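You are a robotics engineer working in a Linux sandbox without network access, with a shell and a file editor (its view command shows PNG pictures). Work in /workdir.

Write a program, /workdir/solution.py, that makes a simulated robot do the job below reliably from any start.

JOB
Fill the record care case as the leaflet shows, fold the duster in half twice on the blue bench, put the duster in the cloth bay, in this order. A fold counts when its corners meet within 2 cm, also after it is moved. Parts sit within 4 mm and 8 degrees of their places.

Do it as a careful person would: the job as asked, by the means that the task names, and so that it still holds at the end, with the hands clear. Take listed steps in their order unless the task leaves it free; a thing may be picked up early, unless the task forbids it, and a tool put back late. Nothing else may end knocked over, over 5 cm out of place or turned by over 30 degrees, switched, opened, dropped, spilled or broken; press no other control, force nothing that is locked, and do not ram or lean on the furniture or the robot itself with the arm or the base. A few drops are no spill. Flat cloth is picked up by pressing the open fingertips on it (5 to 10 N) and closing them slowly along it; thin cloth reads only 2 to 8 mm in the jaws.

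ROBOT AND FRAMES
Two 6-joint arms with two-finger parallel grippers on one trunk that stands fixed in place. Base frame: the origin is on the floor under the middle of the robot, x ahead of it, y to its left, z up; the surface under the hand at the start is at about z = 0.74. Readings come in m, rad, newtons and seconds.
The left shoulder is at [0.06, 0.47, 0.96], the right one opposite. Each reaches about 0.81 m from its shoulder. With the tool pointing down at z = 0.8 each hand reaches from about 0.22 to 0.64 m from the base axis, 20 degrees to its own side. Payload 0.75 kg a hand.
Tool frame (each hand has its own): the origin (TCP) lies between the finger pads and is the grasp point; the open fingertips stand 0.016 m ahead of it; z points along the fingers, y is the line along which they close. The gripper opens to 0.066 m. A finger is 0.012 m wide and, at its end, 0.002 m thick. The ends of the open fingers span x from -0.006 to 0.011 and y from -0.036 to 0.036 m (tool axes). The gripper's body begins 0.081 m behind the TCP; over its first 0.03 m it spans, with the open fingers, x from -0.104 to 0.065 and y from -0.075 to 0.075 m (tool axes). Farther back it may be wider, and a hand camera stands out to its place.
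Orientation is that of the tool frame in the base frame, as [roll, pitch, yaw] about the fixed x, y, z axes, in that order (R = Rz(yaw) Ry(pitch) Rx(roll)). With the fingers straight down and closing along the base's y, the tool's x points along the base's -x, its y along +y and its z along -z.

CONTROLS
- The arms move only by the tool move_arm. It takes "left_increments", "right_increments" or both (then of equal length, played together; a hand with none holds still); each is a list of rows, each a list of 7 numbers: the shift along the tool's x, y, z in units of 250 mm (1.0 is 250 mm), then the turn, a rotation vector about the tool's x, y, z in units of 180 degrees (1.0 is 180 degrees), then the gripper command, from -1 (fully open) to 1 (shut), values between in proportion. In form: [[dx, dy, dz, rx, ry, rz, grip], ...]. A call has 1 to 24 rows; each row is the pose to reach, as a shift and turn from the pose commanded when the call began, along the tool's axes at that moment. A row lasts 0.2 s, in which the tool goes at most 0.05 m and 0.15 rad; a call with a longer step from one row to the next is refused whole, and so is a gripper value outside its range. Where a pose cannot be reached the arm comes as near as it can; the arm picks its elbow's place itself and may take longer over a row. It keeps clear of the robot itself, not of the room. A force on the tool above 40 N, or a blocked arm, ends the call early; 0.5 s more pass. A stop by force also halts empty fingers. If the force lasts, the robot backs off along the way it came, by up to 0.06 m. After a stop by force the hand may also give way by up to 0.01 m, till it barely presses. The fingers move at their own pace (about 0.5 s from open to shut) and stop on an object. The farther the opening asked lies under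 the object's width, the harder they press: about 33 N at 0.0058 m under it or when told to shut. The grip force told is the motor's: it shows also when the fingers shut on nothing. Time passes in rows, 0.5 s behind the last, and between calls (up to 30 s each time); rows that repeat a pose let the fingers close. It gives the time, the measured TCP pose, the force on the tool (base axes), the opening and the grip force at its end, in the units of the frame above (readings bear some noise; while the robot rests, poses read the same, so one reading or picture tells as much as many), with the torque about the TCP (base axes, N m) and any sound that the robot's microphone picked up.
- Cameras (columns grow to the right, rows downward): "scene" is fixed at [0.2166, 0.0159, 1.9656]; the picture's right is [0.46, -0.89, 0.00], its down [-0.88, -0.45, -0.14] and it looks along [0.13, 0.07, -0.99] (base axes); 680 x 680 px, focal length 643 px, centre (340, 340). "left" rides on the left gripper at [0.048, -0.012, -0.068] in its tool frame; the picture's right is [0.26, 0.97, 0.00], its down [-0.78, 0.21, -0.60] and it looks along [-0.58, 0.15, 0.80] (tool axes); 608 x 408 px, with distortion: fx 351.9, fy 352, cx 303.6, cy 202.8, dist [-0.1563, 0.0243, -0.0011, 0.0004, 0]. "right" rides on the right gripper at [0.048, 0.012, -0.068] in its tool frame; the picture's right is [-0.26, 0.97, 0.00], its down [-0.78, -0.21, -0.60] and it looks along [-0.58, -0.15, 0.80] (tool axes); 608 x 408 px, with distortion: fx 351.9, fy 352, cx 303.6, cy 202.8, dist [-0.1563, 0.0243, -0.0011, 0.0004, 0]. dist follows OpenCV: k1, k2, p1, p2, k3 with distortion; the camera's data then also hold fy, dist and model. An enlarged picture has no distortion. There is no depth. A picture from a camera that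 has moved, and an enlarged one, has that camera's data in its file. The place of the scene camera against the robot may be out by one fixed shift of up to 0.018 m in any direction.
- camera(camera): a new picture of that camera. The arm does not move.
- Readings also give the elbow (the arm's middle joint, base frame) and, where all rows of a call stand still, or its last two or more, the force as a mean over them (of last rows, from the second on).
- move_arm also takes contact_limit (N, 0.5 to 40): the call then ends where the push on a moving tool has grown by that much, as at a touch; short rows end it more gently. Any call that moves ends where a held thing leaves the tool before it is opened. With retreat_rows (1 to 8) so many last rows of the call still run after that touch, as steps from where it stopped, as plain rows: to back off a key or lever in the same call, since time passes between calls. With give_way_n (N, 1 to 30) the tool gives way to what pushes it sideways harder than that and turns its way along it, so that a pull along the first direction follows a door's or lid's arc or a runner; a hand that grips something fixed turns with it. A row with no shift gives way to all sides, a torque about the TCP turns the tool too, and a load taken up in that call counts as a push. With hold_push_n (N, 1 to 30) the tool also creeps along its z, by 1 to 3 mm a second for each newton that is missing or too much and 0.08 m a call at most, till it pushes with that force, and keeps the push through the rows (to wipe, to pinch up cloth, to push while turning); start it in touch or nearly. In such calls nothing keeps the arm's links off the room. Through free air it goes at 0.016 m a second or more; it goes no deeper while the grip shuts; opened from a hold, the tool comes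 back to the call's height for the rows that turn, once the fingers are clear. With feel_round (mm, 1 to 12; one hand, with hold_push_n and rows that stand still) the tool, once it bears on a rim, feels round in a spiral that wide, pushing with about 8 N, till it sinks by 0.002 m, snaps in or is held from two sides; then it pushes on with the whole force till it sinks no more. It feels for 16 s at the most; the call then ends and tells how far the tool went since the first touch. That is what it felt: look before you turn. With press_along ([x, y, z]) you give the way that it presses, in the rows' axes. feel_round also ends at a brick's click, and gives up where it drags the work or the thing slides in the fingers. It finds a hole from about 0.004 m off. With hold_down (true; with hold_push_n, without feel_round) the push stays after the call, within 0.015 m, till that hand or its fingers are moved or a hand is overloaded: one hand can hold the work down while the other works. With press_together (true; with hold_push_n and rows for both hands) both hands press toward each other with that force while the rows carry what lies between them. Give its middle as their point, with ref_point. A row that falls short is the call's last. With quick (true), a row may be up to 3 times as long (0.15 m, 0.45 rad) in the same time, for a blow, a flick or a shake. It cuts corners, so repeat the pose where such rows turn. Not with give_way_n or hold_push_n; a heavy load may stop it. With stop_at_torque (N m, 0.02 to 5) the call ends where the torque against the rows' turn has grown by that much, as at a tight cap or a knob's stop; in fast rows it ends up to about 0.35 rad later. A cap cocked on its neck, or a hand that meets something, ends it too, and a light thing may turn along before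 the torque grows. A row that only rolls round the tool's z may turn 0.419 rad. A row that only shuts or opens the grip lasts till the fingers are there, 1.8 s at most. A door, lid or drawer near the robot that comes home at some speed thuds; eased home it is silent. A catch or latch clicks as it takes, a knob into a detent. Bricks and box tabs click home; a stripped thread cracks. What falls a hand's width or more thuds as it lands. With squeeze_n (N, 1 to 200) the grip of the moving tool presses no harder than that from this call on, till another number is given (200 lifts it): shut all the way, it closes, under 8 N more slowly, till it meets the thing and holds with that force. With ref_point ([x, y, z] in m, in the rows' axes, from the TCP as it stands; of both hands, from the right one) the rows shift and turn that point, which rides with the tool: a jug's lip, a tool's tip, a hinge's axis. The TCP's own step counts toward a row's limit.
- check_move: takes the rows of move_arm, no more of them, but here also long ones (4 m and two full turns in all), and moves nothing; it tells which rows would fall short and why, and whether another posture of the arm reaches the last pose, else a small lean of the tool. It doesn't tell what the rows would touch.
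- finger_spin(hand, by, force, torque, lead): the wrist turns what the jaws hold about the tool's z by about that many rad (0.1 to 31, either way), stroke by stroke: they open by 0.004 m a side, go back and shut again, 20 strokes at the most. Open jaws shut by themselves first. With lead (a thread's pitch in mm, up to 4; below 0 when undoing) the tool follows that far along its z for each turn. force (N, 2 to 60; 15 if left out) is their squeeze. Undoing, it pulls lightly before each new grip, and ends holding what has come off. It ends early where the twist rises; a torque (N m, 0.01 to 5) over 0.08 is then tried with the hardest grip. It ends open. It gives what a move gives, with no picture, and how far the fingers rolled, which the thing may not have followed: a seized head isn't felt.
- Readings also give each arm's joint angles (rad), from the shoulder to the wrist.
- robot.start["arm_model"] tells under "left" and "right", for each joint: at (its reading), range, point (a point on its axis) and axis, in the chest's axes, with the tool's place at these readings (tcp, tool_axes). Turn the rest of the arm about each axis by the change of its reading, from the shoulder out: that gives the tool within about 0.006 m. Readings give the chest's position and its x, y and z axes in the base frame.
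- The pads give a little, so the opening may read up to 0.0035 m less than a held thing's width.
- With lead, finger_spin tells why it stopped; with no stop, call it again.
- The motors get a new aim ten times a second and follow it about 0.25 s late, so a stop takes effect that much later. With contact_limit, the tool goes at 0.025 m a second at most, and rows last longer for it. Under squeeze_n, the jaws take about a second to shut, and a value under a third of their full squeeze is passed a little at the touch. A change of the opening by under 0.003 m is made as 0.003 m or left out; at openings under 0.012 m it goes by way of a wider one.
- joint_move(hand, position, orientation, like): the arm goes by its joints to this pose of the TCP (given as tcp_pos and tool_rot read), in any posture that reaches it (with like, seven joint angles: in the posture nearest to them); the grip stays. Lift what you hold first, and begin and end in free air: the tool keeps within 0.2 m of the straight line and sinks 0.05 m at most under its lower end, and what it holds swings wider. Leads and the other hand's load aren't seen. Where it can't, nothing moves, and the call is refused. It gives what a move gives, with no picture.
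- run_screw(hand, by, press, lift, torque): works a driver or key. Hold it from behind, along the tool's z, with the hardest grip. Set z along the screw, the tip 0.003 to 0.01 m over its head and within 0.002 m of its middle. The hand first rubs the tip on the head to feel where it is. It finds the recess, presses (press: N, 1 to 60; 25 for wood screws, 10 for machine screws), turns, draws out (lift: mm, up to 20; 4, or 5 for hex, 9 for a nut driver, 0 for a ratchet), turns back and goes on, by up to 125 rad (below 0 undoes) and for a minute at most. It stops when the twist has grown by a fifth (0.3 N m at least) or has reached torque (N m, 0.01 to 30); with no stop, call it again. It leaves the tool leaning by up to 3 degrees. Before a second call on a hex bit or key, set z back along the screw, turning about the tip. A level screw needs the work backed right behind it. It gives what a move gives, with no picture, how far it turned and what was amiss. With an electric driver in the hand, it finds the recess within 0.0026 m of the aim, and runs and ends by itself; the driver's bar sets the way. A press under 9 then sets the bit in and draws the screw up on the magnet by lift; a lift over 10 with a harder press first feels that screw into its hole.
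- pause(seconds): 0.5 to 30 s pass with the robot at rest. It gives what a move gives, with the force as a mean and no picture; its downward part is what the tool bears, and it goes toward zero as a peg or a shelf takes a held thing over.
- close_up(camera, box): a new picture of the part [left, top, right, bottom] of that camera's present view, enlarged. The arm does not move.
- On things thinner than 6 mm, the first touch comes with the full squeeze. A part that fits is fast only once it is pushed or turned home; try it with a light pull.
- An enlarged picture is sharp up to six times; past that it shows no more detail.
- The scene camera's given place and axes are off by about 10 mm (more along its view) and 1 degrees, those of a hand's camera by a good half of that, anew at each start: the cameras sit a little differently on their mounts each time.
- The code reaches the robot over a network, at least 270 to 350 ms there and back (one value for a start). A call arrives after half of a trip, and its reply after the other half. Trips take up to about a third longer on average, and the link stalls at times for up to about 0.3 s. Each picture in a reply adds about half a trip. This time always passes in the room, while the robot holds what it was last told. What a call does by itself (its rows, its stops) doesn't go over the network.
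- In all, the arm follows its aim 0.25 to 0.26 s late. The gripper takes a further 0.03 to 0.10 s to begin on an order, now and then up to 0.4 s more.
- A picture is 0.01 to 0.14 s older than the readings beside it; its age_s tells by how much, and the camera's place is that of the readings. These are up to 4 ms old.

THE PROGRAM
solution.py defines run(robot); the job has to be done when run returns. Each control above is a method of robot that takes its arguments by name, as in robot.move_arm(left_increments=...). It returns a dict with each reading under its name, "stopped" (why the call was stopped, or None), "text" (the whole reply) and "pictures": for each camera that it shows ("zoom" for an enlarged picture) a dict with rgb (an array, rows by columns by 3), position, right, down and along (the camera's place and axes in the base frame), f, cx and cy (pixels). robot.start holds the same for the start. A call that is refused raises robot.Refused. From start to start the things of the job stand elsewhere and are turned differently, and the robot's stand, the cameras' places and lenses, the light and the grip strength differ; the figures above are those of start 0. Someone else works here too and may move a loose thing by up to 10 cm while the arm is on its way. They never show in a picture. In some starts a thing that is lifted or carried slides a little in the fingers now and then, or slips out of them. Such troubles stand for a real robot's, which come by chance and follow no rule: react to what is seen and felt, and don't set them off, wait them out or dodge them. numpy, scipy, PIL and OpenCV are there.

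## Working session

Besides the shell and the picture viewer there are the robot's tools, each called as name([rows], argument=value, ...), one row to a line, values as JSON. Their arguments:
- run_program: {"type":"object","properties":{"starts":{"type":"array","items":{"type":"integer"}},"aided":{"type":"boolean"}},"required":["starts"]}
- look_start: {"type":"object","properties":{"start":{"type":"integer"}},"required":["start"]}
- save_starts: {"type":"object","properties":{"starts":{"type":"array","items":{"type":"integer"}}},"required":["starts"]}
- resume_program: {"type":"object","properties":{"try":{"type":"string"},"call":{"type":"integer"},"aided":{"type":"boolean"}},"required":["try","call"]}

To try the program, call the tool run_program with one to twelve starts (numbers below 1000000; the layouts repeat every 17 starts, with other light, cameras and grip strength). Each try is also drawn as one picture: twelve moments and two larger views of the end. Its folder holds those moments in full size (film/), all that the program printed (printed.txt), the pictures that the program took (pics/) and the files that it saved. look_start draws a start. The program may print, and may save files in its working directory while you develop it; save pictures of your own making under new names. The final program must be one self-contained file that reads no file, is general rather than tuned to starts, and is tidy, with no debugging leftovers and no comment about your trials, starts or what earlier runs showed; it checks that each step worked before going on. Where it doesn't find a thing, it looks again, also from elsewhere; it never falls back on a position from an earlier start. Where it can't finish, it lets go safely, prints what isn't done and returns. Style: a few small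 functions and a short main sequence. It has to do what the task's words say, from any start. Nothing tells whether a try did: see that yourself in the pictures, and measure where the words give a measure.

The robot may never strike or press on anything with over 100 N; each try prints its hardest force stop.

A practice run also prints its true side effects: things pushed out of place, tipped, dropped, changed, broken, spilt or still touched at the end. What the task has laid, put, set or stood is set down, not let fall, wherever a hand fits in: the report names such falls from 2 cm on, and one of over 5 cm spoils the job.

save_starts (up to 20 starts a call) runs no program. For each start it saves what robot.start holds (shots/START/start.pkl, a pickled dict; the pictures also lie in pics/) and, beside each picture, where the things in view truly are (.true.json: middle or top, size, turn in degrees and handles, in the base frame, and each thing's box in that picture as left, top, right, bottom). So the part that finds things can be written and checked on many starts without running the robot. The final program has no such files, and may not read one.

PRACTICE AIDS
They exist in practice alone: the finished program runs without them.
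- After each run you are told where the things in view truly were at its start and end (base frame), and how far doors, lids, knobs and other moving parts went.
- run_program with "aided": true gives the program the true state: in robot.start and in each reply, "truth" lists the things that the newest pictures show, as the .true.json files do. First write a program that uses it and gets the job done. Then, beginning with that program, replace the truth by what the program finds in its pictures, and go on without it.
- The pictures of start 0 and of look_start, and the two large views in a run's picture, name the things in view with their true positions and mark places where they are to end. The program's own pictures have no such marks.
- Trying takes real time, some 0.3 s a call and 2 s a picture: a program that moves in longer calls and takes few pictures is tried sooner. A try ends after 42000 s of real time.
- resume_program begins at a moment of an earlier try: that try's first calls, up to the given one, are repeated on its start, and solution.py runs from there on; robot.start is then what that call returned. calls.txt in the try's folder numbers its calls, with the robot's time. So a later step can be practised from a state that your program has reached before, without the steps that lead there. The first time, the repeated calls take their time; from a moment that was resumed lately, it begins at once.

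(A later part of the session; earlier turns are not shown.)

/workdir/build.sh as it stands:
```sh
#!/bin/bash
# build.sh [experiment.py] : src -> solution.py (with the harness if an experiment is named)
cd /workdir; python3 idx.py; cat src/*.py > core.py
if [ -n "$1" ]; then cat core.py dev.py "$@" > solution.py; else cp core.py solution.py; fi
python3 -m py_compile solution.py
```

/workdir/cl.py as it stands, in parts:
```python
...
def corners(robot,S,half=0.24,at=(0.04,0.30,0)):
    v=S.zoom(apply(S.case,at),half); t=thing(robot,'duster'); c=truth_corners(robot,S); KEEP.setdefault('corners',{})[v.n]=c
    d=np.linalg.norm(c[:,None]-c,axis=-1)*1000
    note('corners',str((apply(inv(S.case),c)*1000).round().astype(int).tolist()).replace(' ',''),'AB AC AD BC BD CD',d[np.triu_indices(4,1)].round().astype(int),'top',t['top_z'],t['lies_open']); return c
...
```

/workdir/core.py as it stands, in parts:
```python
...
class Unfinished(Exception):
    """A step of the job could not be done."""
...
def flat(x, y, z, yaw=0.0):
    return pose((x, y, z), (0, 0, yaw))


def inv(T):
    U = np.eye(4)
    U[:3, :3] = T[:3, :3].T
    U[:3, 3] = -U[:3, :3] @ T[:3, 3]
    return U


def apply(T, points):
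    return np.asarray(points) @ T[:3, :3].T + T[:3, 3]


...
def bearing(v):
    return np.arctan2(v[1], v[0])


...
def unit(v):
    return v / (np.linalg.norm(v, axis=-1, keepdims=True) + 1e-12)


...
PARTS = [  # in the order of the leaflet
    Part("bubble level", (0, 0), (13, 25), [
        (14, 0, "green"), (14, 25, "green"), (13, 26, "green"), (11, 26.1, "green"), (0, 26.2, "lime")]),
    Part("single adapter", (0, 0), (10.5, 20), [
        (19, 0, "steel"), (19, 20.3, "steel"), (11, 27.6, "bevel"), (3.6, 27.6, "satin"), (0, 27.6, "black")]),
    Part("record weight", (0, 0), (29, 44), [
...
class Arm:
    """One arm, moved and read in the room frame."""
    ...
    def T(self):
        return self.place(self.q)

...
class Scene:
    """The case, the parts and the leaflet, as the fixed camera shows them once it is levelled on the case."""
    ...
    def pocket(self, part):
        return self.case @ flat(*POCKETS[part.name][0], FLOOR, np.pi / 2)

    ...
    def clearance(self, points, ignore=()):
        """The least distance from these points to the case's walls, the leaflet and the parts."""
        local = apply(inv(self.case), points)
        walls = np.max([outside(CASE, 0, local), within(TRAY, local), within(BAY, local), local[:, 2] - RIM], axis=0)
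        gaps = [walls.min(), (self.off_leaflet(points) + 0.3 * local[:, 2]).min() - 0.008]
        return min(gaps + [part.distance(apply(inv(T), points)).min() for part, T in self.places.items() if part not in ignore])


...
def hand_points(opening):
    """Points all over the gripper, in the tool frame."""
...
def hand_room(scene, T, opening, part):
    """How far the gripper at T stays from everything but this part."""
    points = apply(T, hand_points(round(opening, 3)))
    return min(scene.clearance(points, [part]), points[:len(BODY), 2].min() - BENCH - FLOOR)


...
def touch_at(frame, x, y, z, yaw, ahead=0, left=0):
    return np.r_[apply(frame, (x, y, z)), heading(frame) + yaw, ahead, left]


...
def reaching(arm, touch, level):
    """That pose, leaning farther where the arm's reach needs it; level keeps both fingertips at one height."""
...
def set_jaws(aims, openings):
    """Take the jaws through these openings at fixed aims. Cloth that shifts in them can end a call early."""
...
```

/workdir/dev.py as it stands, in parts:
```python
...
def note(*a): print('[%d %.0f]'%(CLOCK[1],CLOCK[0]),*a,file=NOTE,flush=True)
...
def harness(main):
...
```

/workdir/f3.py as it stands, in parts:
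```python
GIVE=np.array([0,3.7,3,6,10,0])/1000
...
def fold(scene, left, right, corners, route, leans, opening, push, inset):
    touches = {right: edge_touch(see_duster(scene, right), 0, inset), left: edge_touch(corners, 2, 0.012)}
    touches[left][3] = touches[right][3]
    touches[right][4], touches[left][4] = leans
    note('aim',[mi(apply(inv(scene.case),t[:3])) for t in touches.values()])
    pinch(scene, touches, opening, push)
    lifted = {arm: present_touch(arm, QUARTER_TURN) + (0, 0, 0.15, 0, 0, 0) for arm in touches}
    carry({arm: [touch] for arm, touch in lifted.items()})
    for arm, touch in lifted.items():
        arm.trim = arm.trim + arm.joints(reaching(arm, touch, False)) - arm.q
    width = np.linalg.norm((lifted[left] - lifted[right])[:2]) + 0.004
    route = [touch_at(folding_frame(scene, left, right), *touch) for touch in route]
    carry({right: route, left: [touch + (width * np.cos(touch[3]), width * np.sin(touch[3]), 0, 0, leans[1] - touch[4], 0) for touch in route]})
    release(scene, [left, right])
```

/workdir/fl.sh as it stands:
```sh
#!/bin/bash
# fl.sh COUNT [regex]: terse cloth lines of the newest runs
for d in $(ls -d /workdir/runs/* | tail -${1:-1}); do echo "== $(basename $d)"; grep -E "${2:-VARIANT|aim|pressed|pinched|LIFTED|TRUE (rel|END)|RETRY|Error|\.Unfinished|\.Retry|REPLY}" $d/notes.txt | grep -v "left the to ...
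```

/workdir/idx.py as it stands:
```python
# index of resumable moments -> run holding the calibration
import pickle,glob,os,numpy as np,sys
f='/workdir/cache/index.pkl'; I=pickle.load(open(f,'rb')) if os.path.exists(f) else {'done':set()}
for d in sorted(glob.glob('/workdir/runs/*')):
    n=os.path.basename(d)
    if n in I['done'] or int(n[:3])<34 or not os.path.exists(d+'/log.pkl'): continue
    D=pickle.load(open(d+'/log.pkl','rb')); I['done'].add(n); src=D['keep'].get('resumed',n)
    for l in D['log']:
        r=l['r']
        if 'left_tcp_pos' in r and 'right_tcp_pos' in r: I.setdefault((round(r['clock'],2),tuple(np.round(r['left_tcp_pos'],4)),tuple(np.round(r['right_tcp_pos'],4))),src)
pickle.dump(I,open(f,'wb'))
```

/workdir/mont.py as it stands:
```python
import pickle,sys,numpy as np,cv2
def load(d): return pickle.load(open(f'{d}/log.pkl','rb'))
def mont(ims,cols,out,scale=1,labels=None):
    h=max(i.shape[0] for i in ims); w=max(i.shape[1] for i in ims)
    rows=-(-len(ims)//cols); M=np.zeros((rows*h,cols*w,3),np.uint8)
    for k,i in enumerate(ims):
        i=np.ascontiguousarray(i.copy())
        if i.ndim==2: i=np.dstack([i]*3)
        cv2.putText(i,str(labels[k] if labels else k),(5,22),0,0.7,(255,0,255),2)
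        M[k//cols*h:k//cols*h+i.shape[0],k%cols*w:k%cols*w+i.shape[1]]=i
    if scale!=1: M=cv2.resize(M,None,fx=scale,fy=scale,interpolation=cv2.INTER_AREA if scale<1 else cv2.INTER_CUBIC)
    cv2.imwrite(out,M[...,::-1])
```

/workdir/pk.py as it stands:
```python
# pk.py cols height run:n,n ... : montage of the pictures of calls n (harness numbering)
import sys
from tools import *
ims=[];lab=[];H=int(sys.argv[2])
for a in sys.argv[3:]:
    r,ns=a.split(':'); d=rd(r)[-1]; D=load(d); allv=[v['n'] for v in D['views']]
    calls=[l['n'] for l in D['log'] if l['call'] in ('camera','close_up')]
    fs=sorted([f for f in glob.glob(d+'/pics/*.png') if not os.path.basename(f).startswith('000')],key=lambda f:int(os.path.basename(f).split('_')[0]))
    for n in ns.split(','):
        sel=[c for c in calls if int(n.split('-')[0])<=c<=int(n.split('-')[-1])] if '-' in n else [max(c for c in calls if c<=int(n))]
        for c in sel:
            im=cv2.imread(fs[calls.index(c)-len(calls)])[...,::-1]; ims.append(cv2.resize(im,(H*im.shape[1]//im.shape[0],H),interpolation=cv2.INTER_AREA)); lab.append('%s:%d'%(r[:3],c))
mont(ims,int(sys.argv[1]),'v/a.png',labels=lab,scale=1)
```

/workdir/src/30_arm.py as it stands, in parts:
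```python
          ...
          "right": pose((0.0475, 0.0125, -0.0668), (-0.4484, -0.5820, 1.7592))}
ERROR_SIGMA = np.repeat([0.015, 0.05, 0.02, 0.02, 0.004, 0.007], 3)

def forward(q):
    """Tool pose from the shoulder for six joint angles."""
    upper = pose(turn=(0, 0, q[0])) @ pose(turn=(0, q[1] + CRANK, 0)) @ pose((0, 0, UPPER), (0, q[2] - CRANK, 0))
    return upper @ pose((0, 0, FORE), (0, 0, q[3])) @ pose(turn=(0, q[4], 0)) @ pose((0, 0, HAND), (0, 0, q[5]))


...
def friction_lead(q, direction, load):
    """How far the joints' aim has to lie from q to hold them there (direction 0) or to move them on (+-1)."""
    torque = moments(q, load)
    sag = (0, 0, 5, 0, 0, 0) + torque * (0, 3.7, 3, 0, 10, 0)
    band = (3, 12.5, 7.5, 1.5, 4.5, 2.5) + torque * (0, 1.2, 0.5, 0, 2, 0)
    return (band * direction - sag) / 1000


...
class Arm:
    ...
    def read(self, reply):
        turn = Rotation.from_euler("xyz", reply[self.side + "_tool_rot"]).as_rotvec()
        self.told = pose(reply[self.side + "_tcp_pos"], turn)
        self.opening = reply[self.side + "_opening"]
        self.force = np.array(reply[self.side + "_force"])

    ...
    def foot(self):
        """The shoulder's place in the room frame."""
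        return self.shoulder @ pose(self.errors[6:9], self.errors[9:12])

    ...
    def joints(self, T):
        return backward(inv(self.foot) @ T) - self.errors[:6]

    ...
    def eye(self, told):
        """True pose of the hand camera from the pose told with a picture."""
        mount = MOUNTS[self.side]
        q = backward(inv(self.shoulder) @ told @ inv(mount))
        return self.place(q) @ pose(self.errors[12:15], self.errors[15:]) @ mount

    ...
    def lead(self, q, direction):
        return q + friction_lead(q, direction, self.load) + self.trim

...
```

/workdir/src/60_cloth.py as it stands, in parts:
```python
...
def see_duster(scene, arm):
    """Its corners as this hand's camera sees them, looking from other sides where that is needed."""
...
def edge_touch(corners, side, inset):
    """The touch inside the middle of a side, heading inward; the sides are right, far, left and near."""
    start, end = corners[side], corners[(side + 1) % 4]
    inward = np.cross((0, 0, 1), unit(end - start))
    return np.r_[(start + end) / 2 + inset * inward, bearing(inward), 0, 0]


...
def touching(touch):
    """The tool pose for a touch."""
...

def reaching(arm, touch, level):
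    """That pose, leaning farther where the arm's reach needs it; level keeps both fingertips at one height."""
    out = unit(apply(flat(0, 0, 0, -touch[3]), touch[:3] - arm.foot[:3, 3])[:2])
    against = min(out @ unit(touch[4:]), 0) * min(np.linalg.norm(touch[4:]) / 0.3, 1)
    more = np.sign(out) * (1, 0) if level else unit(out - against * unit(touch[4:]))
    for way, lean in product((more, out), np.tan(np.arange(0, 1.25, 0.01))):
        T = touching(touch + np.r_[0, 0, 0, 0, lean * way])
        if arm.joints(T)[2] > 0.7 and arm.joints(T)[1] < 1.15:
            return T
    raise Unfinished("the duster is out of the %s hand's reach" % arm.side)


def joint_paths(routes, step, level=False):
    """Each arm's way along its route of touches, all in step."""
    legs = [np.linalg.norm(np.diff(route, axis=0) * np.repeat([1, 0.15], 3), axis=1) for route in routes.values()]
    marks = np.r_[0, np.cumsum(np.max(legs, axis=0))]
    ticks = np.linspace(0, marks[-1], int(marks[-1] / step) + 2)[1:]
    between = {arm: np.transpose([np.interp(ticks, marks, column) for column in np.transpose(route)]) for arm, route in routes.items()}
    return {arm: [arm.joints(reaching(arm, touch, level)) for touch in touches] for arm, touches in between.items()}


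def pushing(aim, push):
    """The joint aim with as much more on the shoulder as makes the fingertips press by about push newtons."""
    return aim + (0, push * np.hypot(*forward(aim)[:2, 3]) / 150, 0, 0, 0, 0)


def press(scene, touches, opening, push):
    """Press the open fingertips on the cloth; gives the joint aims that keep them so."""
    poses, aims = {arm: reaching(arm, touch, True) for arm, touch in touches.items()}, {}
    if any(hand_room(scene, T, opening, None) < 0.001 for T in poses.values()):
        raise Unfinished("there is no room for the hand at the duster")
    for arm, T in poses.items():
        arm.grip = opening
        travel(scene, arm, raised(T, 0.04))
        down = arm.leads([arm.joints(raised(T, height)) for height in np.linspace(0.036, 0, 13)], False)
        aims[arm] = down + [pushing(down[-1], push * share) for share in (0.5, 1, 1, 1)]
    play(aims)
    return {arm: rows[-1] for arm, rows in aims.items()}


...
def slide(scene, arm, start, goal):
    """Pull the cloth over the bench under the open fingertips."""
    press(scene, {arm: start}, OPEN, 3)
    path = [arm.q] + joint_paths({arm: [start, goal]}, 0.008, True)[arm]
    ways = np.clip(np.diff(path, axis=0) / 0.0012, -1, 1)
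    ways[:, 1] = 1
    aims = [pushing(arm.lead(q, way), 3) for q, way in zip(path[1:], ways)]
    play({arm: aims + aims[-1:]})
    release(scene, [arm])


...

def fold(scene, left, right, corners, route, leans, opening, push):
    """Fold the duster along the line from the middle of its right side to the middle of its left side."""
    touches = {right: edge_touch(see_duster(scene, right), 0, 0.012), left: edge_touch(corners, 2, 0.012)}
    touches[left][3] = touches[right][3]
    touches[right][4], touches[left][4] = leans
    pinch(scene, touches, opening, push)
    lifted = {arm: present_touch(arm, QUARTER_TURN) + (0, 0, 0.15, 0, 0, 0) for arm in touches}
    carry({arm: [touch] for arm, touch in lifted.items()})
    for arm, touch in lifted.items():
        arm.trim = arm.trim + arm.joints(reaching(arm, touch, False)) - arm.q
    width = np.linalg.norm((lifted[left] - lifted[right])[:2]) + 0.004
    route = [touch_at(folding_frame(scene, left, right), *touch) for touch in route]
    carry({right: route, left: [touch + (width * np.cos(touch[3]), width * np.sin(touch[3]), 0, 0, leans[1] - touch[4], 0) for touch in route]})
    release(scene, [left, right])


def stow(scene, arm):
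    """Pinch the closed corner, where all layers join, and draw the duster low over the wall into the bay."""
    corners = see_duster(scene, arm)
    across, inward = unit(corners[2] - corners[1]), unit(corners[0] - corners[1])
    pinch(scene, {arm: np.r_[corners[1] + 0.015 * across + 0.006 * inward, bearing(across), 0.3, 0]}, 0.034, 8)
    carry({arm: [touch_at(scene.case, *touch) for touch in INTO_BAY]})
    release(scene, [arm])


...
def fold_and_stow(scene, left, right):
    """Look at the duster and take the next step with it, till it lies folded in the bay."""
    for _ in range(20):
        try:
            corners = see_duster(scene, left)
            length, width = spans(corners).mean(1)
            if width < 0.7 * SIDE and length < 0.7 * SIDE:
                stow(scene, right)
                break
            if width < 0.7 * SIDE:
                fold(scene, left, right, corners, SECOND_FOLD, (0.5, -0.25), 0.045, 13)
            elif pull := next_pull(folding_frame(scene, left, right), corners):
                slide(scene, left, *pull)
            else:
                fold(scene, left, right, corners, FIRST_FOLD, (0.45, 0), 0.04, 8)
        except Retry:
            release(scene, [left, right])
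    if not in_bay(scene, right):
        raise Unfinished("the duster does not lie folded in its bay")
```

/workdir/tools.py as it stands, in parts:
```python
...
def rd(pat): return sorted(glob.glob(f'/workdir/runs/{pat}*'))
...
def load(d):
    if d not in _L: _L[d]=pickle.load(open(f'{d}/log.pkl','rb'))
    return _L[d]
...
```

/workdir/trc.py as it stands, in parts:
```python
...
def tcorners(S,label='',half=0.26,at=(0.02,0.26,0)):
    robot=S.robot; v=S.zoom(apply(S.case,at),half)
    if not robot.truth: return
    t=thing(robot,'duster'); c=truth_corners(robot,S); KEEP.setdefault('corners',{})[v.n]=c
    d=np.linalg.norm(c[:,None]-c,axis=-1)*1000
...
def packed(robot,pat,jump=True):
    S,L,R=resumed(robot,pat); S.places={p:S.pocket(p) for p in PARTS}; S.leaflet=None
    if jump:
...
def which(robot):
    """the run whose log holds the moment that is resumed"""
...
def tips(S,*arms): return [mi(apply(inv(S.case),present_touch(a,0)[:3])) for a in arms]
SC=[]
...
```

View /workdir/v/a.png

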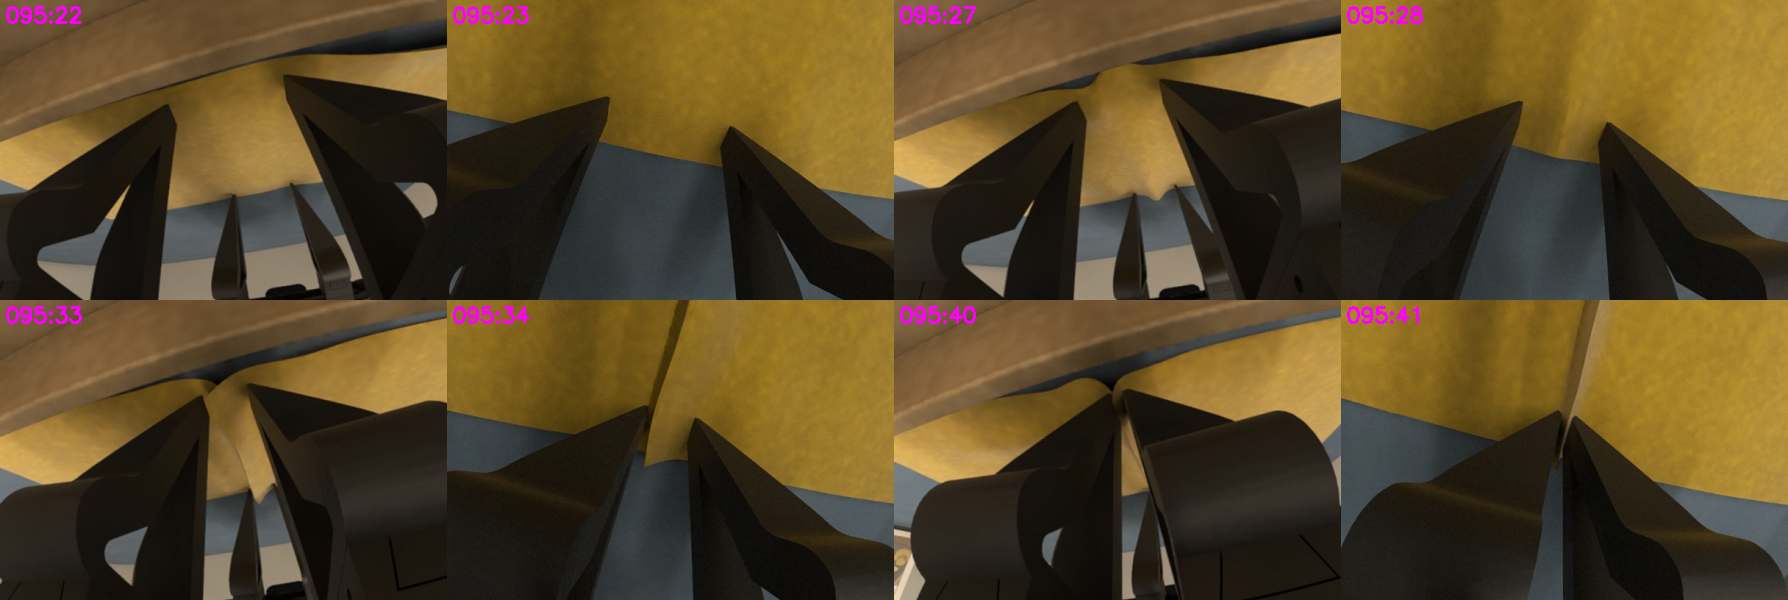

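```bash
cd /workdir
cat tools.py | head -40; cat > t24.py <<'E'
from tools import *
d=rd('091_start8')[0]; D=load(d)
class R: start=D['start']
a=Arm(R,'right'); a.errors=D['keep']['right']
S=Scene.__new__(Scene); S.case=D['keep']['case']; S.places={p:S.pocket(p) for p in PARTS}; S.leaflet=None
for O in [(37,240),(30,240),(30,255),(30,270),(15,240),(15,255)]:
  for yaw in (1.69,1.57,1.3):
    t=touch_at(S.case,O[0]/1000-0.006,O[1]/1000+0.015,0,yaw,0.3); T=reaching(a,t,True); P=apply(T,hand_points(0.034))
    g=np.array([S.clearance(p[None]) for p in P[::3]]); k=g.argmin()*3
    print(O,yaw,'lean %.2f'%np.tan(np.arccos(-T[2,2])),'room',round(hand_room(S,T,0.034,None)*1000,1),(hand_points(0.034)[k]*1000).round(),(apply(inv(S.case),P[k])*1000).round())
E
python3 t24.py
```

```text
import pickle,glob,json,cv2,numpy as np,os
from mont import mont
from core import *
np.set_printoptions(precision=4,suppress=True,linewidth=200)
def rd(pat): return sorted(glob.glob(f'/workdir/runs/{pat}*'))
_L={}
def load(d):
    if d not in _L: _L[d]=pickle.load(open(f'{d}/log.pkl','rb'))
    return _L[d]
_M={}
def view(d,n):
    D=load(d); v=[v for v in D['views'] if v['n']==n][0]
    if d not in _M:
        fs=[f for f in sorted(glob.glob(f'{d}/pics/*.json')) if not f.endswith('true.json') and not os.path.basename(f).startswith('000')]
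        fs.sort(key=lambda f:int(os.path.basename(f).split('_')[0])); _M[d]=[(f,json.load(open(f))) for f in fs]
    ns=[l['n'] for l in D['log'] if l['call'] in ('camera','close_up')]; f=_M[d][ns.index(n)-len(ns)][0]
    V=View(dict(v['meta'],rgb=cv2.imread(f[:-5]+'.png')[...,::-1].copy())); V.T=v['T']; V.n=n; V.file=f; V.bench=v.get('bench',V.bench)
    V.hidden=np.unpackbits(v['hidden'])[:V.hidden.size].reshape(V.hidden.shape); return V
def dots(im,px,col=(0,255,0),r=10):
    for p in px: cv2.circle(im,tuple(np.clip(np.round(p*16),-1e5,1e5).astype(int).tolist()),r,col,-1,cv2.LINE_AA,4)
    return im
def overlay(v,edges,T,im=None,col=(0,255,0),r=10):
    im=np.ascontiguousarray(v.rgb.copy()) if im is None else im
    cs,_=cv2.findContours(v.hidden,0,1); cv2.drawContours(im,cs,-1,(255,0,0),1)
    return dots(im,edge_pixels(v,edges,T)[1],col,r)
class _R:
    def __init__(s,D): s.start=D['start']
def arms_of(d):
    D=load(d); src=load(rd(D['keep']['resumed'])[0]) if 'resumed' in D['keep'] else D
    r=_R(src); r.start={**src['start'],**D['start']}; A=[Arm(r,s) for s in ('left','right')]
    for a in A: a.errors=D['keep'].get(a.side,np.zeros(18))
    return A
def skeleton(a,q):
    """told-frame points with radii"""
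    T=a.shoulder@forward(q); up=a.shoulder@pose(turn=(0,0,q[0]))@pose(turn=(0,q[1]+CRANK,0))@pose((0,0,UPPER)); wr=apply(T,(0,0,-HAND))
    link=np.vstack([np.linspace(up[:3,3],wr,12),np.linspace(wr,apply(T,(0,0,-0.11)),5)])
    box=np.vstack([grid(np.linspace(-0.105,-0.04,4),np.linspace(-0.04,0.04,4),(-0.085,-0.13)),grid(np.linspace(-0.03,0.034,3),np.linspace(-0.075,0.075,7),(-0.065,-0.1)),grid([0.067],(-0.025,0.025),(-0.066,-0.1))])
    return np.vstack([link,apply(T,box)]),np.r_[np.full(len(link),0.035),np.zeros(len(box))]
def apart(L,qL,R,qR):
    (a,ra),(b,rb)=skeleton(L,qL),skeleton(R,qR); return (np.linalg.norm(a[:,None]-b,axis=-1)-ra[:,None]-rb).min()
(37, 240) 1.69 lean 0.58 room 12.6 [ 32.  42. -45.] [-14. 198.  36.]
(37, 240) 1.57 lean 0.80 room 8.5 [ 32. -28. -45.] [ 58. 194.  34.]
(37, 240) 1.3 lean 0.58 room 10.5 [ 30. -42. -37.] [ 58. 195.  37.]
(30, 240) 1.69 lean 1.06 room -1.2 [ 32.  42. -45.] [ -9. 186.  26.]
(30, 240) 1.57 lean 0.71 room 10.2 [ 32. -28. -45.] [ 51. 195.  37.]
(30, 240) 1.3 lean 0.54 room 11.2 [ 30. -42. -37.] [ 51. 196.  38.]
(30, 255) 1.69 lean 0.66 room 7.3 [ 67.   0. -66.] [ 18. 172.  39.]
(30, 255) 1.57 lean 0.97 room 2.1 [ 65. -75. -81.] [ 99. 158.  32.]
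(30, 255) 1.3 lean 0.65 room 8.0 [ 67.   0. -66.] [ -2. 175.  38.]
(30, 270) 1.69 lean 0.79 room -1.1 [ 67.   0. -66.] [ 14. 185.  32.]
(30, 270) 1.57 lean 0.77 room 2.3 [ 67.   0. -66.] [  7. 186.  32.]
(30, 270) 1.3 lean 0.82 room -1.5 [ 67.   0. -66.] [ -3. 187.  28.]
(15, 240) 1.69 lean 0.72 room 6.8 [ 32.  42. -45.] [-25. 190.  37.]
(15, 240) 1.57 lean 0.59 room 13.2 [ 32. -28. -45.] [ 36. 198.  42.]
(15, 240) 1.3 lean 0.47 room 13.2 [ 30. -42. -37.] [ 37. 198.  40.]
(15, 255) 1.69 lean 1.16 room -2.2 [ 45. -25. -66.] [ 45. 184.  28.]
(15, 255) 1.57 lean 0.75 room 8.8 [ 56. -12. -66.] [ 21. 178.  39.]
(15, 255) 1.3 lean 0.58 room 13.1 [ 67.   0. -66.] [-17. 177.  43.]
```

```bash
cd /workdir && cp -r src bak/src_095 && python3 - <<'E'
s=open('src/60_cloth.py').read()
old=s[s.index('def reaching('):s.index('def joint_paths(')]
new='''def reaching(arm, touch, level):
    """That pose, leaning farther where the arm's reach needs it; level turns the hand so that it need not roll."""
    out = unit(apply(flat(0, 0, 0, -touch[3]), touch[:3] - arm.foot[:3, 3])[:2])
    against = min(out @ unit(touch[4:]), 0) * min(np.linalg.norm(touch[4:]) / 0.3, 1)
    more = (np.arctan(out[1] / out[0]), np.sign(out[0]), 0) if level else (0, *unit(out - against * unit(touch[4:])))
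    for lean in np.tan(np.arange(0, 1.25, 0.01)):
        T = touching(touch + lean * np.r_[0, 0, 0, more])
        if arm.joints(T)[2] > 0.7 and arm.joints(T)[1] < 1.15:
            return T
    raise Unfinished("the duster is out of the %s hand's reach" % arm.side)


'''
s=s.replace(old,new)
old=s[s.index('def pushing('):s.index('def press(')]
new='''def pushing(aim, push):
    """The joint aim with as much on top as makes the soft joints press straight down by push newtons."""
    levers = [forward(aim)[2, 3] - forward(aim + step)[2, 3] for step in 1e-4 * np.eye(6)]
    return aim + push * GIVE * levers / 1e-4


'''
s=s.replace(old,new)
s=s.replace("OPEN, 3)","OPEN, 5)").replace("arm.lead(q, way), 3)","arm.lead(q, way), 5)")
s=s.replace("def fold(scene, left, right, corners, route, leans, opening, push):","def fold(scene, left, right, corners, route, leans, inset, opening, push):")
s=s.replace("edge_touch(see_duster(scene, right), 0, 0.012)","edge_touch(see_duster(scene, right), 0, inset)")
s=s.replace("(0.5, -0.25), 0.045, 13)","(0.5, -0.25), 0.007, 0.045, 25)").replace("(0.45, 0), 0.04, 8)","(0.45, 0), 0.012, 0.04, 14)")
s=s.replace("np.r_[corners[1] + 0.015 * across + 0.006 * inward, bearing(across), 0.3, 0]}, 0.034, 8)","np.r_[corners[1] + 0.018 * across + 0.003 * inward, bearing(across) - 0.1, 0.3, 0.12]}, 0.028, 12)")
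open('src/60_cloth.py','w').write(s)
s=open('src/30_arm.py').read()
s=s.replace("ERROR_SIGMA = ","GIVE = np.array([0, 3.7, 3, 6, 10, 0]) / 1000  # of the joints, in rad for a newton metre\nERROR_SIGMA = ")
s=s.replace("    sag = (0, 0, 5, 0, 0, 0) + torque * (0, 3.7, 3, 0, 10, 0)\n","")
s=s.replace("    return (band * direction - sag) / 1000","    return band * direction / 1000 - GIVE * torque - (0, 0, 0.005, 0, 0, 0)")
open('src/30_arm.py','w').write(s)
E
cat > e44.py <<'E'
def main(robot):
    S,L,R=packed(robot,which(robot)); note('PACKED'); fold_and_stow(S,L,R); note('DONE')
run=harness(main)
E
./build.sh trc.py e44.py
```

```text
(no output)
```

resume_program(try="091_start8", call=296, aided=true)

```text
start 8: the program ran to its end; ended at 1225 s after 167 calls; force stops 0; side effects: none; picture: runs/096_start8/film.png
truly, at the start (base frame, m): wash bottle middle [0.616, -0.142, 0.788], turned -70.0 degrees; stylus fluid bottle middle [0.6, -0.244, 0.771], turned -57.0 degrees; stylus brush middle [0.507, -0.371, 0.761], turned -93.0 degrees; record weight middle [0.55, -0.088, 0.762], turned -85.0 degrees; single adapter middle [0.551, -0.167, 0.754], turned -82.0 degrees; bubble level middle [0.548, -0.248, 0.753], turned -85.0 degrees; record brush middle [0.567, 0.009, 0.755], turned -91.0 degrees; spare stylus pod middle [0.62, -0.322, 0.756], turned -108.0 degrees; duster middle [0.47, 0.271, 0.742], its own corners [[0.301, 0.39, 0.741], [0.341, 0.115, 0.741], [0.637, 0.146, 0.741], [0.594, 0.438, 0.741]], 98% lying open; blue bench top [0.625, 0.1, 0.74], turned -90.0 degrees; cloth bay top [0.4, -0.071, 0.746], turned -90.0 degrees; record care case middle [0.4, -0.155, 0.755], turned -90.0 degrees
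truly, at the end (base frame, m): wash bottle middle [0.466, -0.2, 0.794], turned -100.0 degrees; stylus fluid bottle middle [0.467, -0.256, 0.777], turned -58.0 degrees; stylus brush middle [0.465, -0.309, 0.767], turned 58.0 degrees; record weight middle [0.4, -0.204, 0.768], turned -40.0 degrees; single adapter middle [0.399, -0.264, 0.76], turned -21.0 degrees; bubble level middle [0.4, -0.312, 0.759], turned 5.0 degrees; record brush middle [0.334, -0.225, 0.761], turned 90.0 degrees; spare stylus pod middle [0.334, -0.309, 0.762], turned 90.0 degrees; duster middle [0.399, -0.086, 0.749], its own corners [[0.332, -0.01, 0.747], [0.319, -0.031, 0.749], [0.32, -0.03, 0.748], [0.33, -0.011, 0.747]], 26% lying open; blue bench top [0.625, 0.1, 0.74], turned -90.0 degrees; cloth bay top [0.4, -0.071, 0.746], turned -90.0 degrees
```

resume_program(try="091_start7", call=273, aided=true)

```text
start 7: the program ran to its end; ended at 1575 s after 354 calls; force stops 0; side effects: none; picture: runs/097_start7/film.png
truly, at the start (base frame, m): wash bottle middle [0.683, -0.301, 0.788], turned -70.0 degrees; stylus fluid bottle middle [0.623, -0.301, 0.771], turned -59.0 degrees; stylus brush middle [0.65, -0.492, 0.761], turned -99.0 degrees; record weight middle [0.635, -0.212, 0.762], turned -78.0 degrees; single adapter middle [0.541, -0.311, 0.754], turned -95.0 degrees; bubble level middle [0.613, -0.451, 0.753], turned -89.0 degrees; record brush middle [0.543, -0.22, 0.755], turned -88.0 degrees; spare stylus pod middle [0.684, -0.413, 0.756], turned -61.0 degrees; duster middle [0.47, 0.071, 0.742], its own corners [[0.301, 0.19, 0.741], [0.341, -0.085, 0.741], [0.637, -0.054, 0.741], [0.594, 0.238, 0.741]], 98% lying open; blue bench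 top [0.625, -0.1, 0.74], turned -90.0 degrees; cloth bay top [0.4, -0.271, 0.746], turned -90.0 degrees; record care case middle [0.4, -0.355, 0.755], turned -90.0 degrees
truly, at the end (base frame, m): wash bottle middle [0.466, -0.4, 0.794], turned -130.0 degrees; stylus fluid bottle middle [0.468, -0.457, 0.777], turned -89.0 degrees; stylus brush middle [0.467, -0.508, 0.767], turned 171.0 degrees; record weight middle [0.401, -0.404, 0.768], turned 11.0 degrees; single adapter middle [0.401, -0.464, 0.76], turned -155.0 degrees; bubble level middle [0.401, -0.513, 0.759], turned -149.0 degrees; record brush middle [0.334, -0.426, 0.761], turned 90.0 degrees; spare stylus pod middle [0.335, -0.51, 0.762], turned 1.0 degrees; duster middle [0.393, -0.283, 0.75], its own corners [[0.342, -0.18, 0.747], [0.326, -0.23, 0.75], [0.32, -0.234, 0.748], [0.344, -0.183, 0.748]], 28% lying open; blue bench top [0.625, -0.1, 0.74], turned -90.0 degrees; cloth bay top [0.4, -0.271, 0.746], turned -90.0 degrees
<run_path>.Unfinished: the duster does not lie folded in its bay
```

resume_program(try="091_start3", call=285, aided=true)

```text
start 3: the program ran to its end; ended at 970 s after 91 calls; force stops 0; side effects: none; picture: runs/098_start3/film.png
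truly, at the start (base frame, m): wash bottle middle [0.613, -0.144, 0.788], turned -91.0 degrees; stylus fluid bottle middle [0.612, -0.245, 0.771], turned -79.0 degrees; stylus brush middle [0.549, -0.333, 0.761], turned -105.0 degrees; record weight middle [0.571, -0.071, 0.762], turned -89.0 degrees; single adapter middle [0.557, -0.194, 0.754], turned -79.0 degrees; bubble level middle [0.56, -0.271, 0.753], turned -114.0 degrees; record brush middle [0.599, 0.037, 0.755], turned -92.0 degrees; spare stylus pod middle [0.618, -0.326, 0.756], turned -89.0 degrees; duster middle [0.47, 0.271, 0.742], its own corners [[0.301, 0.39, 0.741], [0.341, 0.115, 0.741], [0.637, 0.146, 0.741], [0.594, 0.438, 0.741]], 98% lying open; blue bench top [0.625, 0.1, 0.74], turned -90.0 degrees; cloth bay top [0.4, -0.071, 0.746], turned -90.0 degrees; record care case middle [0.4, -0.155, 0.755], turned -90.0 degrees
truly, at the end (base frame, m): wash bottle middle [0.465, -0.201, 0.794], turned -45.0 degrees; stylus fluid bottle middle [0.466, -0.256, 0.777], turned -79.0 degrees; stylus brush middle [0.466, -0.309, 0.767], turned -14.0 degrees; record weight middle [0.401, -0.204, 0.768], turned -43.0 degrees; single adapter middle [0.401, -0.265, 0.76], turned 12.0 degrees; bubble level middle [0.399, -0.314, 0.759], turned -24.0 degrees; record brush middle [0.334, -0.224, 0.761], turned 90.0 degrees; spare stylus pod middle [0.334, -0.308, 0.762], turned -180.0 degrees; duster middle [0.4, -0.087, 0.748], its own corners [[0.333, -0.012, 0.747], [0.331, -0.017, 0.749], [0.33, -0.016, 0.748], [0.331, -0.014, 0.747]], 26% lying open; blue bench top [0.625, 0.1, 0.74], turned -90.0 degrees; cloth bay top [0.4, -0.071, 0.746], turned -90.0 degrees
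```

resume_program(try="091_start2", call=353, aided=true)

```text
start 2: the program ran to its end; ended at 1470 s after 210 calls; force stops 0; side effects: none; picture: runs/099_start2/film.png
truly, at the start (base frame, m): wash bottle middle [0.595, -0.103, 0.788], turned -98.0 degrees; stylus fluid bottle middle [0.651, -0.128, 0.771], turned -69.0 degrees; stylus brush middle [0.581, -0.349, 0.761], turned -61.0 degrees; record weight middle [0.64, -0.028, 0.762], turned -97.0 degrees; single adapter middle [0.561, -0.18, 0.754], turned -74.0 degrees; bubble level middle [0.638, -0.187, 0.753], turned -108.0 degrees; record brush middle [0.568, 0.007, 0.755], turned -88.0 degrees; spare stylus pod middle [0.586, -0.261, 0.756], turned -70.0 degrees; duster middle [0.47, 0.271, 0.742], its own corners [[0.301, 0.39, 0.741], [0.341, 0.115, 0.741], [0.637, 0.146, 0.741], [0.594, 0.438, 0.741]], 98% lying open; blue bench top [0.625, 0.1, 0.74], turned -90.0 degrees; cloth bay top [0.4, -0.071, 0.746], turned -90.0 degrees; record care case middle [0.4, -0.155, 0.755], turned -90.0 degrees
truly, at the end (base frame, m): wash bottle middle [0.467, -0.199, 0.794], turned -97.0 degrees; stylus fluid bottle middle [0.467, -0.255, 0.777], turned -129.0 degrees; stylus brush middle [0.468, -0.307, 0.767], turned -16.0 degrees; record weight middle [0.402, -0.203, 0.768], turned -97.0 degrees; single adapter middle [0.401, -0.264, 0.76], turned -12.0 degrees; bubble level middle [0.401, -0.312, 0.759], turned 133.0 degrees; record brush middle [0.335, -0.225, 0.761], turned -89.0 degrees; spare stylus pod middle [0.335, -0.308, 0.762], turned 0.0 degrees; duster middle [0.381, 0.139, 0.743], its own corners [[0.298, 0.2, 0.741], [0.309, 0.196, 0.744], [0.296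, 0.193, 0.743], [0.294, 0.192, 0.741]], 27% lying open; blue bench top [0.625, 0.1, 0.74], turned -90.0 degrees; cloth bay top [0.401, -0.07, 0.746], turned -90.0 degrees
<run_path>.Unfinished: there is no room for the hand at the duster
```

```bash
cd /workdir && ./fl.sh 4
```

```text
== 096_start8
20 pressed [r [2,0,2] roll 0.0 lean 0.51 23.0 l [1,0,2] roll -0.003 lean -0.26 30.0]
36 pinched [r 2.3 l 3.0]
38 LIFTED [28,225,156] [33,351,156] [[46,360,23],[19,361,24],[35,362,20],[45,360,21]]
50 TRUE released [[-127,383,1],[-130,383,4],[-130,386,3],[-127,384,2]] d [4 5 1 3 4 4] top 0.754
65 pressed [r [3,1,2] roll 0.082 lean 0.65 16.0]
78 RETRY cloth Retrythe duster is not in the jaws [0.0659 0.0]
87 TRUE released [[-127,381,1],[-127,377,3],[-129,380,2],[-128,382,2]] d [4 2 2 4 5 2] top 0.748
102 pressed [r [2,0,2] roll 0.079 lean 0.71 21.0]
115 RETRY cloth Retrythe duster is not in the jaws [0.0659 0.0]
124 TRUE released [[-122,378,1],[-120,373,4],[-123,376,2],[-122,379,2]] d [6 2 1 5 7 3] top 0.754
139 pressed [r [0,0,2] roll 0.08 lean 0.73 18.0]
152 pinched [r 2.7]
161 TRUE released [[-68,145,7],[-81,124,9],[-80,125,8],[-70,144,7]] d [25 23 2 2 23 21] top 0.77
167 TRUE END [[-68,145,7],[-81,124,9],[-80,125,8],[-70,144,7]] d [25 23 2 2 23 21] top 0.77
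== 097_start7
20 pressed [r [1,0,2] roll -0.001 lean 0.51 24.0 l [1,0,3] roll -0.002 lean -0.25 30.0]
36 pinched [r 2.2 l 2.9]
38 LIFTED [30,413,150] [32,539,155] [[47,552,20],[17,555,23],[33,553,17],[44,552,19]]
49 TRUE released [[-128,569,1],[-131,571,3],[-130,573,2],[-130,568,1]] d [4 5 2 2 4 5] top 0.754
64 pressed [r [2,2,3] roll 0.089 lean 0.65 19.0]
77 RETRY cloth Retrythe duster is not in the jaws [0.0658 0.0]
86 TRUE released [[-127,567,1],[-126,565,3],[-127,567,2],[-128,565,1]] d [3 1 2 2 3 2] top 0.748
101 pressed [r [0,0,3] roll 0.082 lean 0.66 16.0]
115 RETRY cloth Retrythe duster is not in the jaws [0.0658 0.0]
124 TRUE released [[-122,566,1],[-120,563,4],[-123,565,2],[-124,565,1]] d [5 2 2 4 5 1] top 0.752
139 pressed [r [0,1,3] roll 0.081 lean 0.71 19.0]
152 RETRY cloth Retrythe duster is not in the jaws [0.0658 0.0]
161 TRUE released [[-109,567,1],[-102,557,4],[-109,556,3],[-110,566,1]] d [13 11 1 7 12 10] top 0.765
176 pressed [r [0,2,3] roll 0.081 lean 0.74 16.0]
189 RETRY cloth Retrythe duster is not in the jaws [0.0658 0.0]
198 TRUE released [[-103,562,1],[-97,554,4],[-103,554,3],[-104,561,1]] d [10 8 1 6 10 7] top 0.755
213 pressed [r [0,1,2] roll 0.079 lean 0.81 19.0]
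227 RETRY cloth Retrythe duster is not in the jaws [0.0658 0.0]
236 TRUE released [[-93,558,1],[-87,550,4],[-93,550,3],[-94,556,1]] d [10 8 2 6 10 6] top 0.755
251 pressed [r [1,1,3] roll 0.072 lean 0.88 18.0]
264 RETRY cloth Retrythe duster is not in the jaws [0.0658 0.0]
273 TRUE released [[-86,554,1],[-80,548,4],[-87,547,3],[-87,553,1]] d [9 7 1 7 9 6] top 0.753
288 pressed [r [1,0,2] roll 0.068 lean 0.95 17.0]
301 RETRY cloth Retrythe duster is not in the jaws [0.0658 0.0]
310 TRUE released [[-79,552,1],[-74,545,4],[-81,545,3],[-81,550,1]] d [9 8 3 7 9 5] top 0.754
325 pressed [r [1,0,2] roll 0.064 lean 1.02 18.0]
339 pinched [r 1.5]
348 TRUE released [[-58,175,7],[-74,125,10],[-80,121,8],[-56,172,8]] d [53 58 4 7 50 56] top 0.773
354 TRUE END [[-58,175,7],[-74,125,10],[-80,121,8],[-56,172,8]] d [53 58 4 7 50 56] top 0.773
<run_path>.Unfinished: the duster does not lie folded in its bay
== 098_start3
20 pressed [r [1,0,2] roll 0.002 lean 0.51 25.0 l [2,1,1] roll -0.003 lean -0.25 27.0]
36 pinched [r 2.1 l 2.9]
38 LIFTED [20,228,148] [25,353,155] [[35,363,20],[7,365,25],[17,367,20],[33,366,20]]
49 TRUE released [[-127,373,1],[-130,376,4],[-130,377,2],[-128,373,1]] d [5 5 1 2 5 5] top 0.755
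64 pressed [r [3,1,2] roll 0.086 lean 0.71 18.0]
76 pinched [r 2.3]
85 TRUE released [[-67,143,7],[-69,138,9],[-70,139,8],[-69,141,7]] d [6 5 3 2 4 2] top 0.759
91 TRUE END [[-67,143,7],[-69,138,9],[-70,139,8],[-69,141,7]] d [6 5 3 2 4 2] top 0.759
== 099_start2
20 pressed [r [2,1,2] roll 0.003 lean 0.5 25.0 l [2,-1,1] roll -0.004 lean -0.26 28.0]
36 pinched [r 1.8 l 4.8]
38 LIFTED [24,229,146] [33,349,157] [[31,359,22],[18,362,26],[19,360,20],[23,358,19]]
50 TRUE released [[-128,359,1],[-132,363,2],[-134,363,1],[-132,350,1]] d [ 6 7 10 2 13 13] top 0.764
65 pressed [r [2,2,2] roll 0.08 lean 0.77 17.0]
78 RETRY cloth Retrythe duster is not in the jaws [0.066 0.0]
87 TRUE released [[-125,357,1],[-123,357,3],[-128,357,2],[-128,349,1]] d [ 3 3 9 5 10 8] top 0.755
102 pressed [r [3,2,2] roll 0.076 lean 0.77 18.0]
115 RETRY cloth Retrythe duster is not in the jaws [0.066 0.0]
124 TRUE released [[-114,360,1],[-111,359,4],[-116,359,2],[-117,352,1]] d [ 4 2 9 5 10 7] top 0.755
139 pressed [r [3,0,3] roll 0.078 lean 0.72 20.0]
152 RETRY cloth Retrythe duster is not in the jaws [0.066 0.0]
161 TRUE released [[-109,358,1],[-102,354,4],[-111,353,3],[-112,350,1]] d [ 9 6 9 9 11 4] top 0.755
176 pressed [r [3,2,2] roll 0.077 lean 0.76 18.0]
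189 RETRY cloth Retrythe duster is not in the jaws [0.066 0.0]
198 TRUE released [[-103,354,1],[-92,350,4],[-105,347,3],[-107,346,1]] d [12 8 9 13 16 3] top 0.755
<run_path>.Unfinished: there is no room for the hand at the duster
```

```bash
cd /workdir
cat > e51.py <<'E'
def pinch(scene, touches, opening, push):
    aims = press(scene, touches, opening, push); ops=np.linspace(opening, 0, 11)[1:].tolist() + [0]
    for part in (ops[:0],ops[:2],ops[2:4],ops[4:6],ops[6:8],ops[8:]):
        set_jaws(aims, part); [scene.robot.close_up(camera=a.side,box=[230,20,470,200]) for a in touches]; note('pics',tips(scene,*touches),[(a.opening,a.force.round().tolist()) for a in touches])
def main(robot):
    S,L,R=packed(robot,which(robot)); SC.append(S); tcorners(S,'q')
    corners = see_duster(S, R)
    across, inward = unit(corners[2] - corners[1]), unit(corners[0] - corners[1])
    pinch(S, {R: np.r_[corners[1] + 0.018 * across + 0.003 * inward, bearing(across) - 0.1, 0.3, 0.12]}, 0.028, 12)
run=harness(main)
E
./build.sh trc.py e51.py
```

```text
(no output)
```

resume_program(try="097_start7", call=322, aided=true)

```text
start 7: the program ran to its end; ended at 895 s after 30 calls; force stops 0; side effects: rk cloth is still touched; picture: runs/100_start7/film.png
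truly, at the start (base frame, m): wash bottle middle [0.683, -0.301, 0.788], turned -70.0 degrees; stylus fluid bottle middle [0.623, -0.301, 0.771], turned -59.0 degrees; stylus brush middle [0.65, -0.492, 0.761], turned -99.0 degrees; record weight middle [0.635, -0.212, 0.762], turned -78.0 degrees; single adapter middle [0.541, -0.311, 0.754], turned -95.0 degrees; bubble level middle [0.613, -0.451, 0.753], turned -89.0 degrees; record brush middle [0.543, -0.22, 0.755], turned -88.0 degrees; spare stylus pod middle [0.684, -0.413, 0.756], turned -61.0 degrees; duster middle [0.47, 0.071, 0.742], its own corners [[0.301, 0.19, 0.741], [0.341, -0.085, 0.741], [0.637, -0.054, 0.741], [0.594, 0.238, 0.741]], 98% lying open; blue bench top [0.625, -0.1, 0.74], turned -90.0 degrees; cloth bay top [0.4, -0.271, 0.746], turned -90.0 degrees; record care case middle [0.4, -0.355, 0.755], turned -90.0 degrees
truly, at the end (base frame, m): wash bottle middle [0.466, -0.4, 0.794], turned -130.0 degrees; stylus fluid bottle middle [0.468, -0.457, 0.777], turned -89.0 degrees; stylus brush middle [0.467, -0.508, 0.767], turned 171.0 degrees; record weight middle [0.401, -0.404, 0.768], turned 11.0 degrees; single adapter middle [0.401, -0.464, 0.76], turned -155.0 degrees; bubble level middle [0.401, -0.513, 0.759], turned -149.0 degrees; record brush middle [0.334, -0.426, 0.761], turned 90.0 degrees; spare stylus pod middle [0.335, -0.51, 0.762], turned 1.0 degrees; duster middle [0.35, 0.145, 0.742], its own corners [[0.274, 0.21, 0.741], [0.275, 0.208, 0.743], [0.273, 0.21, 0.742], [0.272, 0.208, 0.741]], 27% lying open; blue bench top [0.625, -0.1, 0.74], turned -90.0 degrees; cloth bay top [0.4, -0.271, 0.746], turned -90.0 degrees
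```

```bash
cd /workdir && ./fl.sh 1 'pics|see|pressed|Err' && python3 pk.py 3 360 100:12-50
```

```text
== 100_start7
10 see r [[-129,421],[28,430],[23,580],[-130,575]] spans [[157,153],[154,150]] off [[2,-6],[-1,-4],[0,-2],[0,-7]]
13 pressed [r [2,1,3] roll 0.086 lean 0.64 15.0]
14 pics [[26,449,3]] [0.0279 [-1.0 -3.0 15.0]]
17 pics [[25,450,3]] [0.0227 [-4.0 -4.0 16.0]]
20 pics [[23,451,3]] [0.0176 [-3.0 -4.0 16.0]]
23 pics [[22,452,3]] [0.0117 [-2.0 -1.0 17.0]]
26 pics [[23,452,3]] [0.0059 [6.0 8.0 14.0]]
30 pics [[23,452,4]] [0.0 [-8.0 -8.0 14.0]]
```

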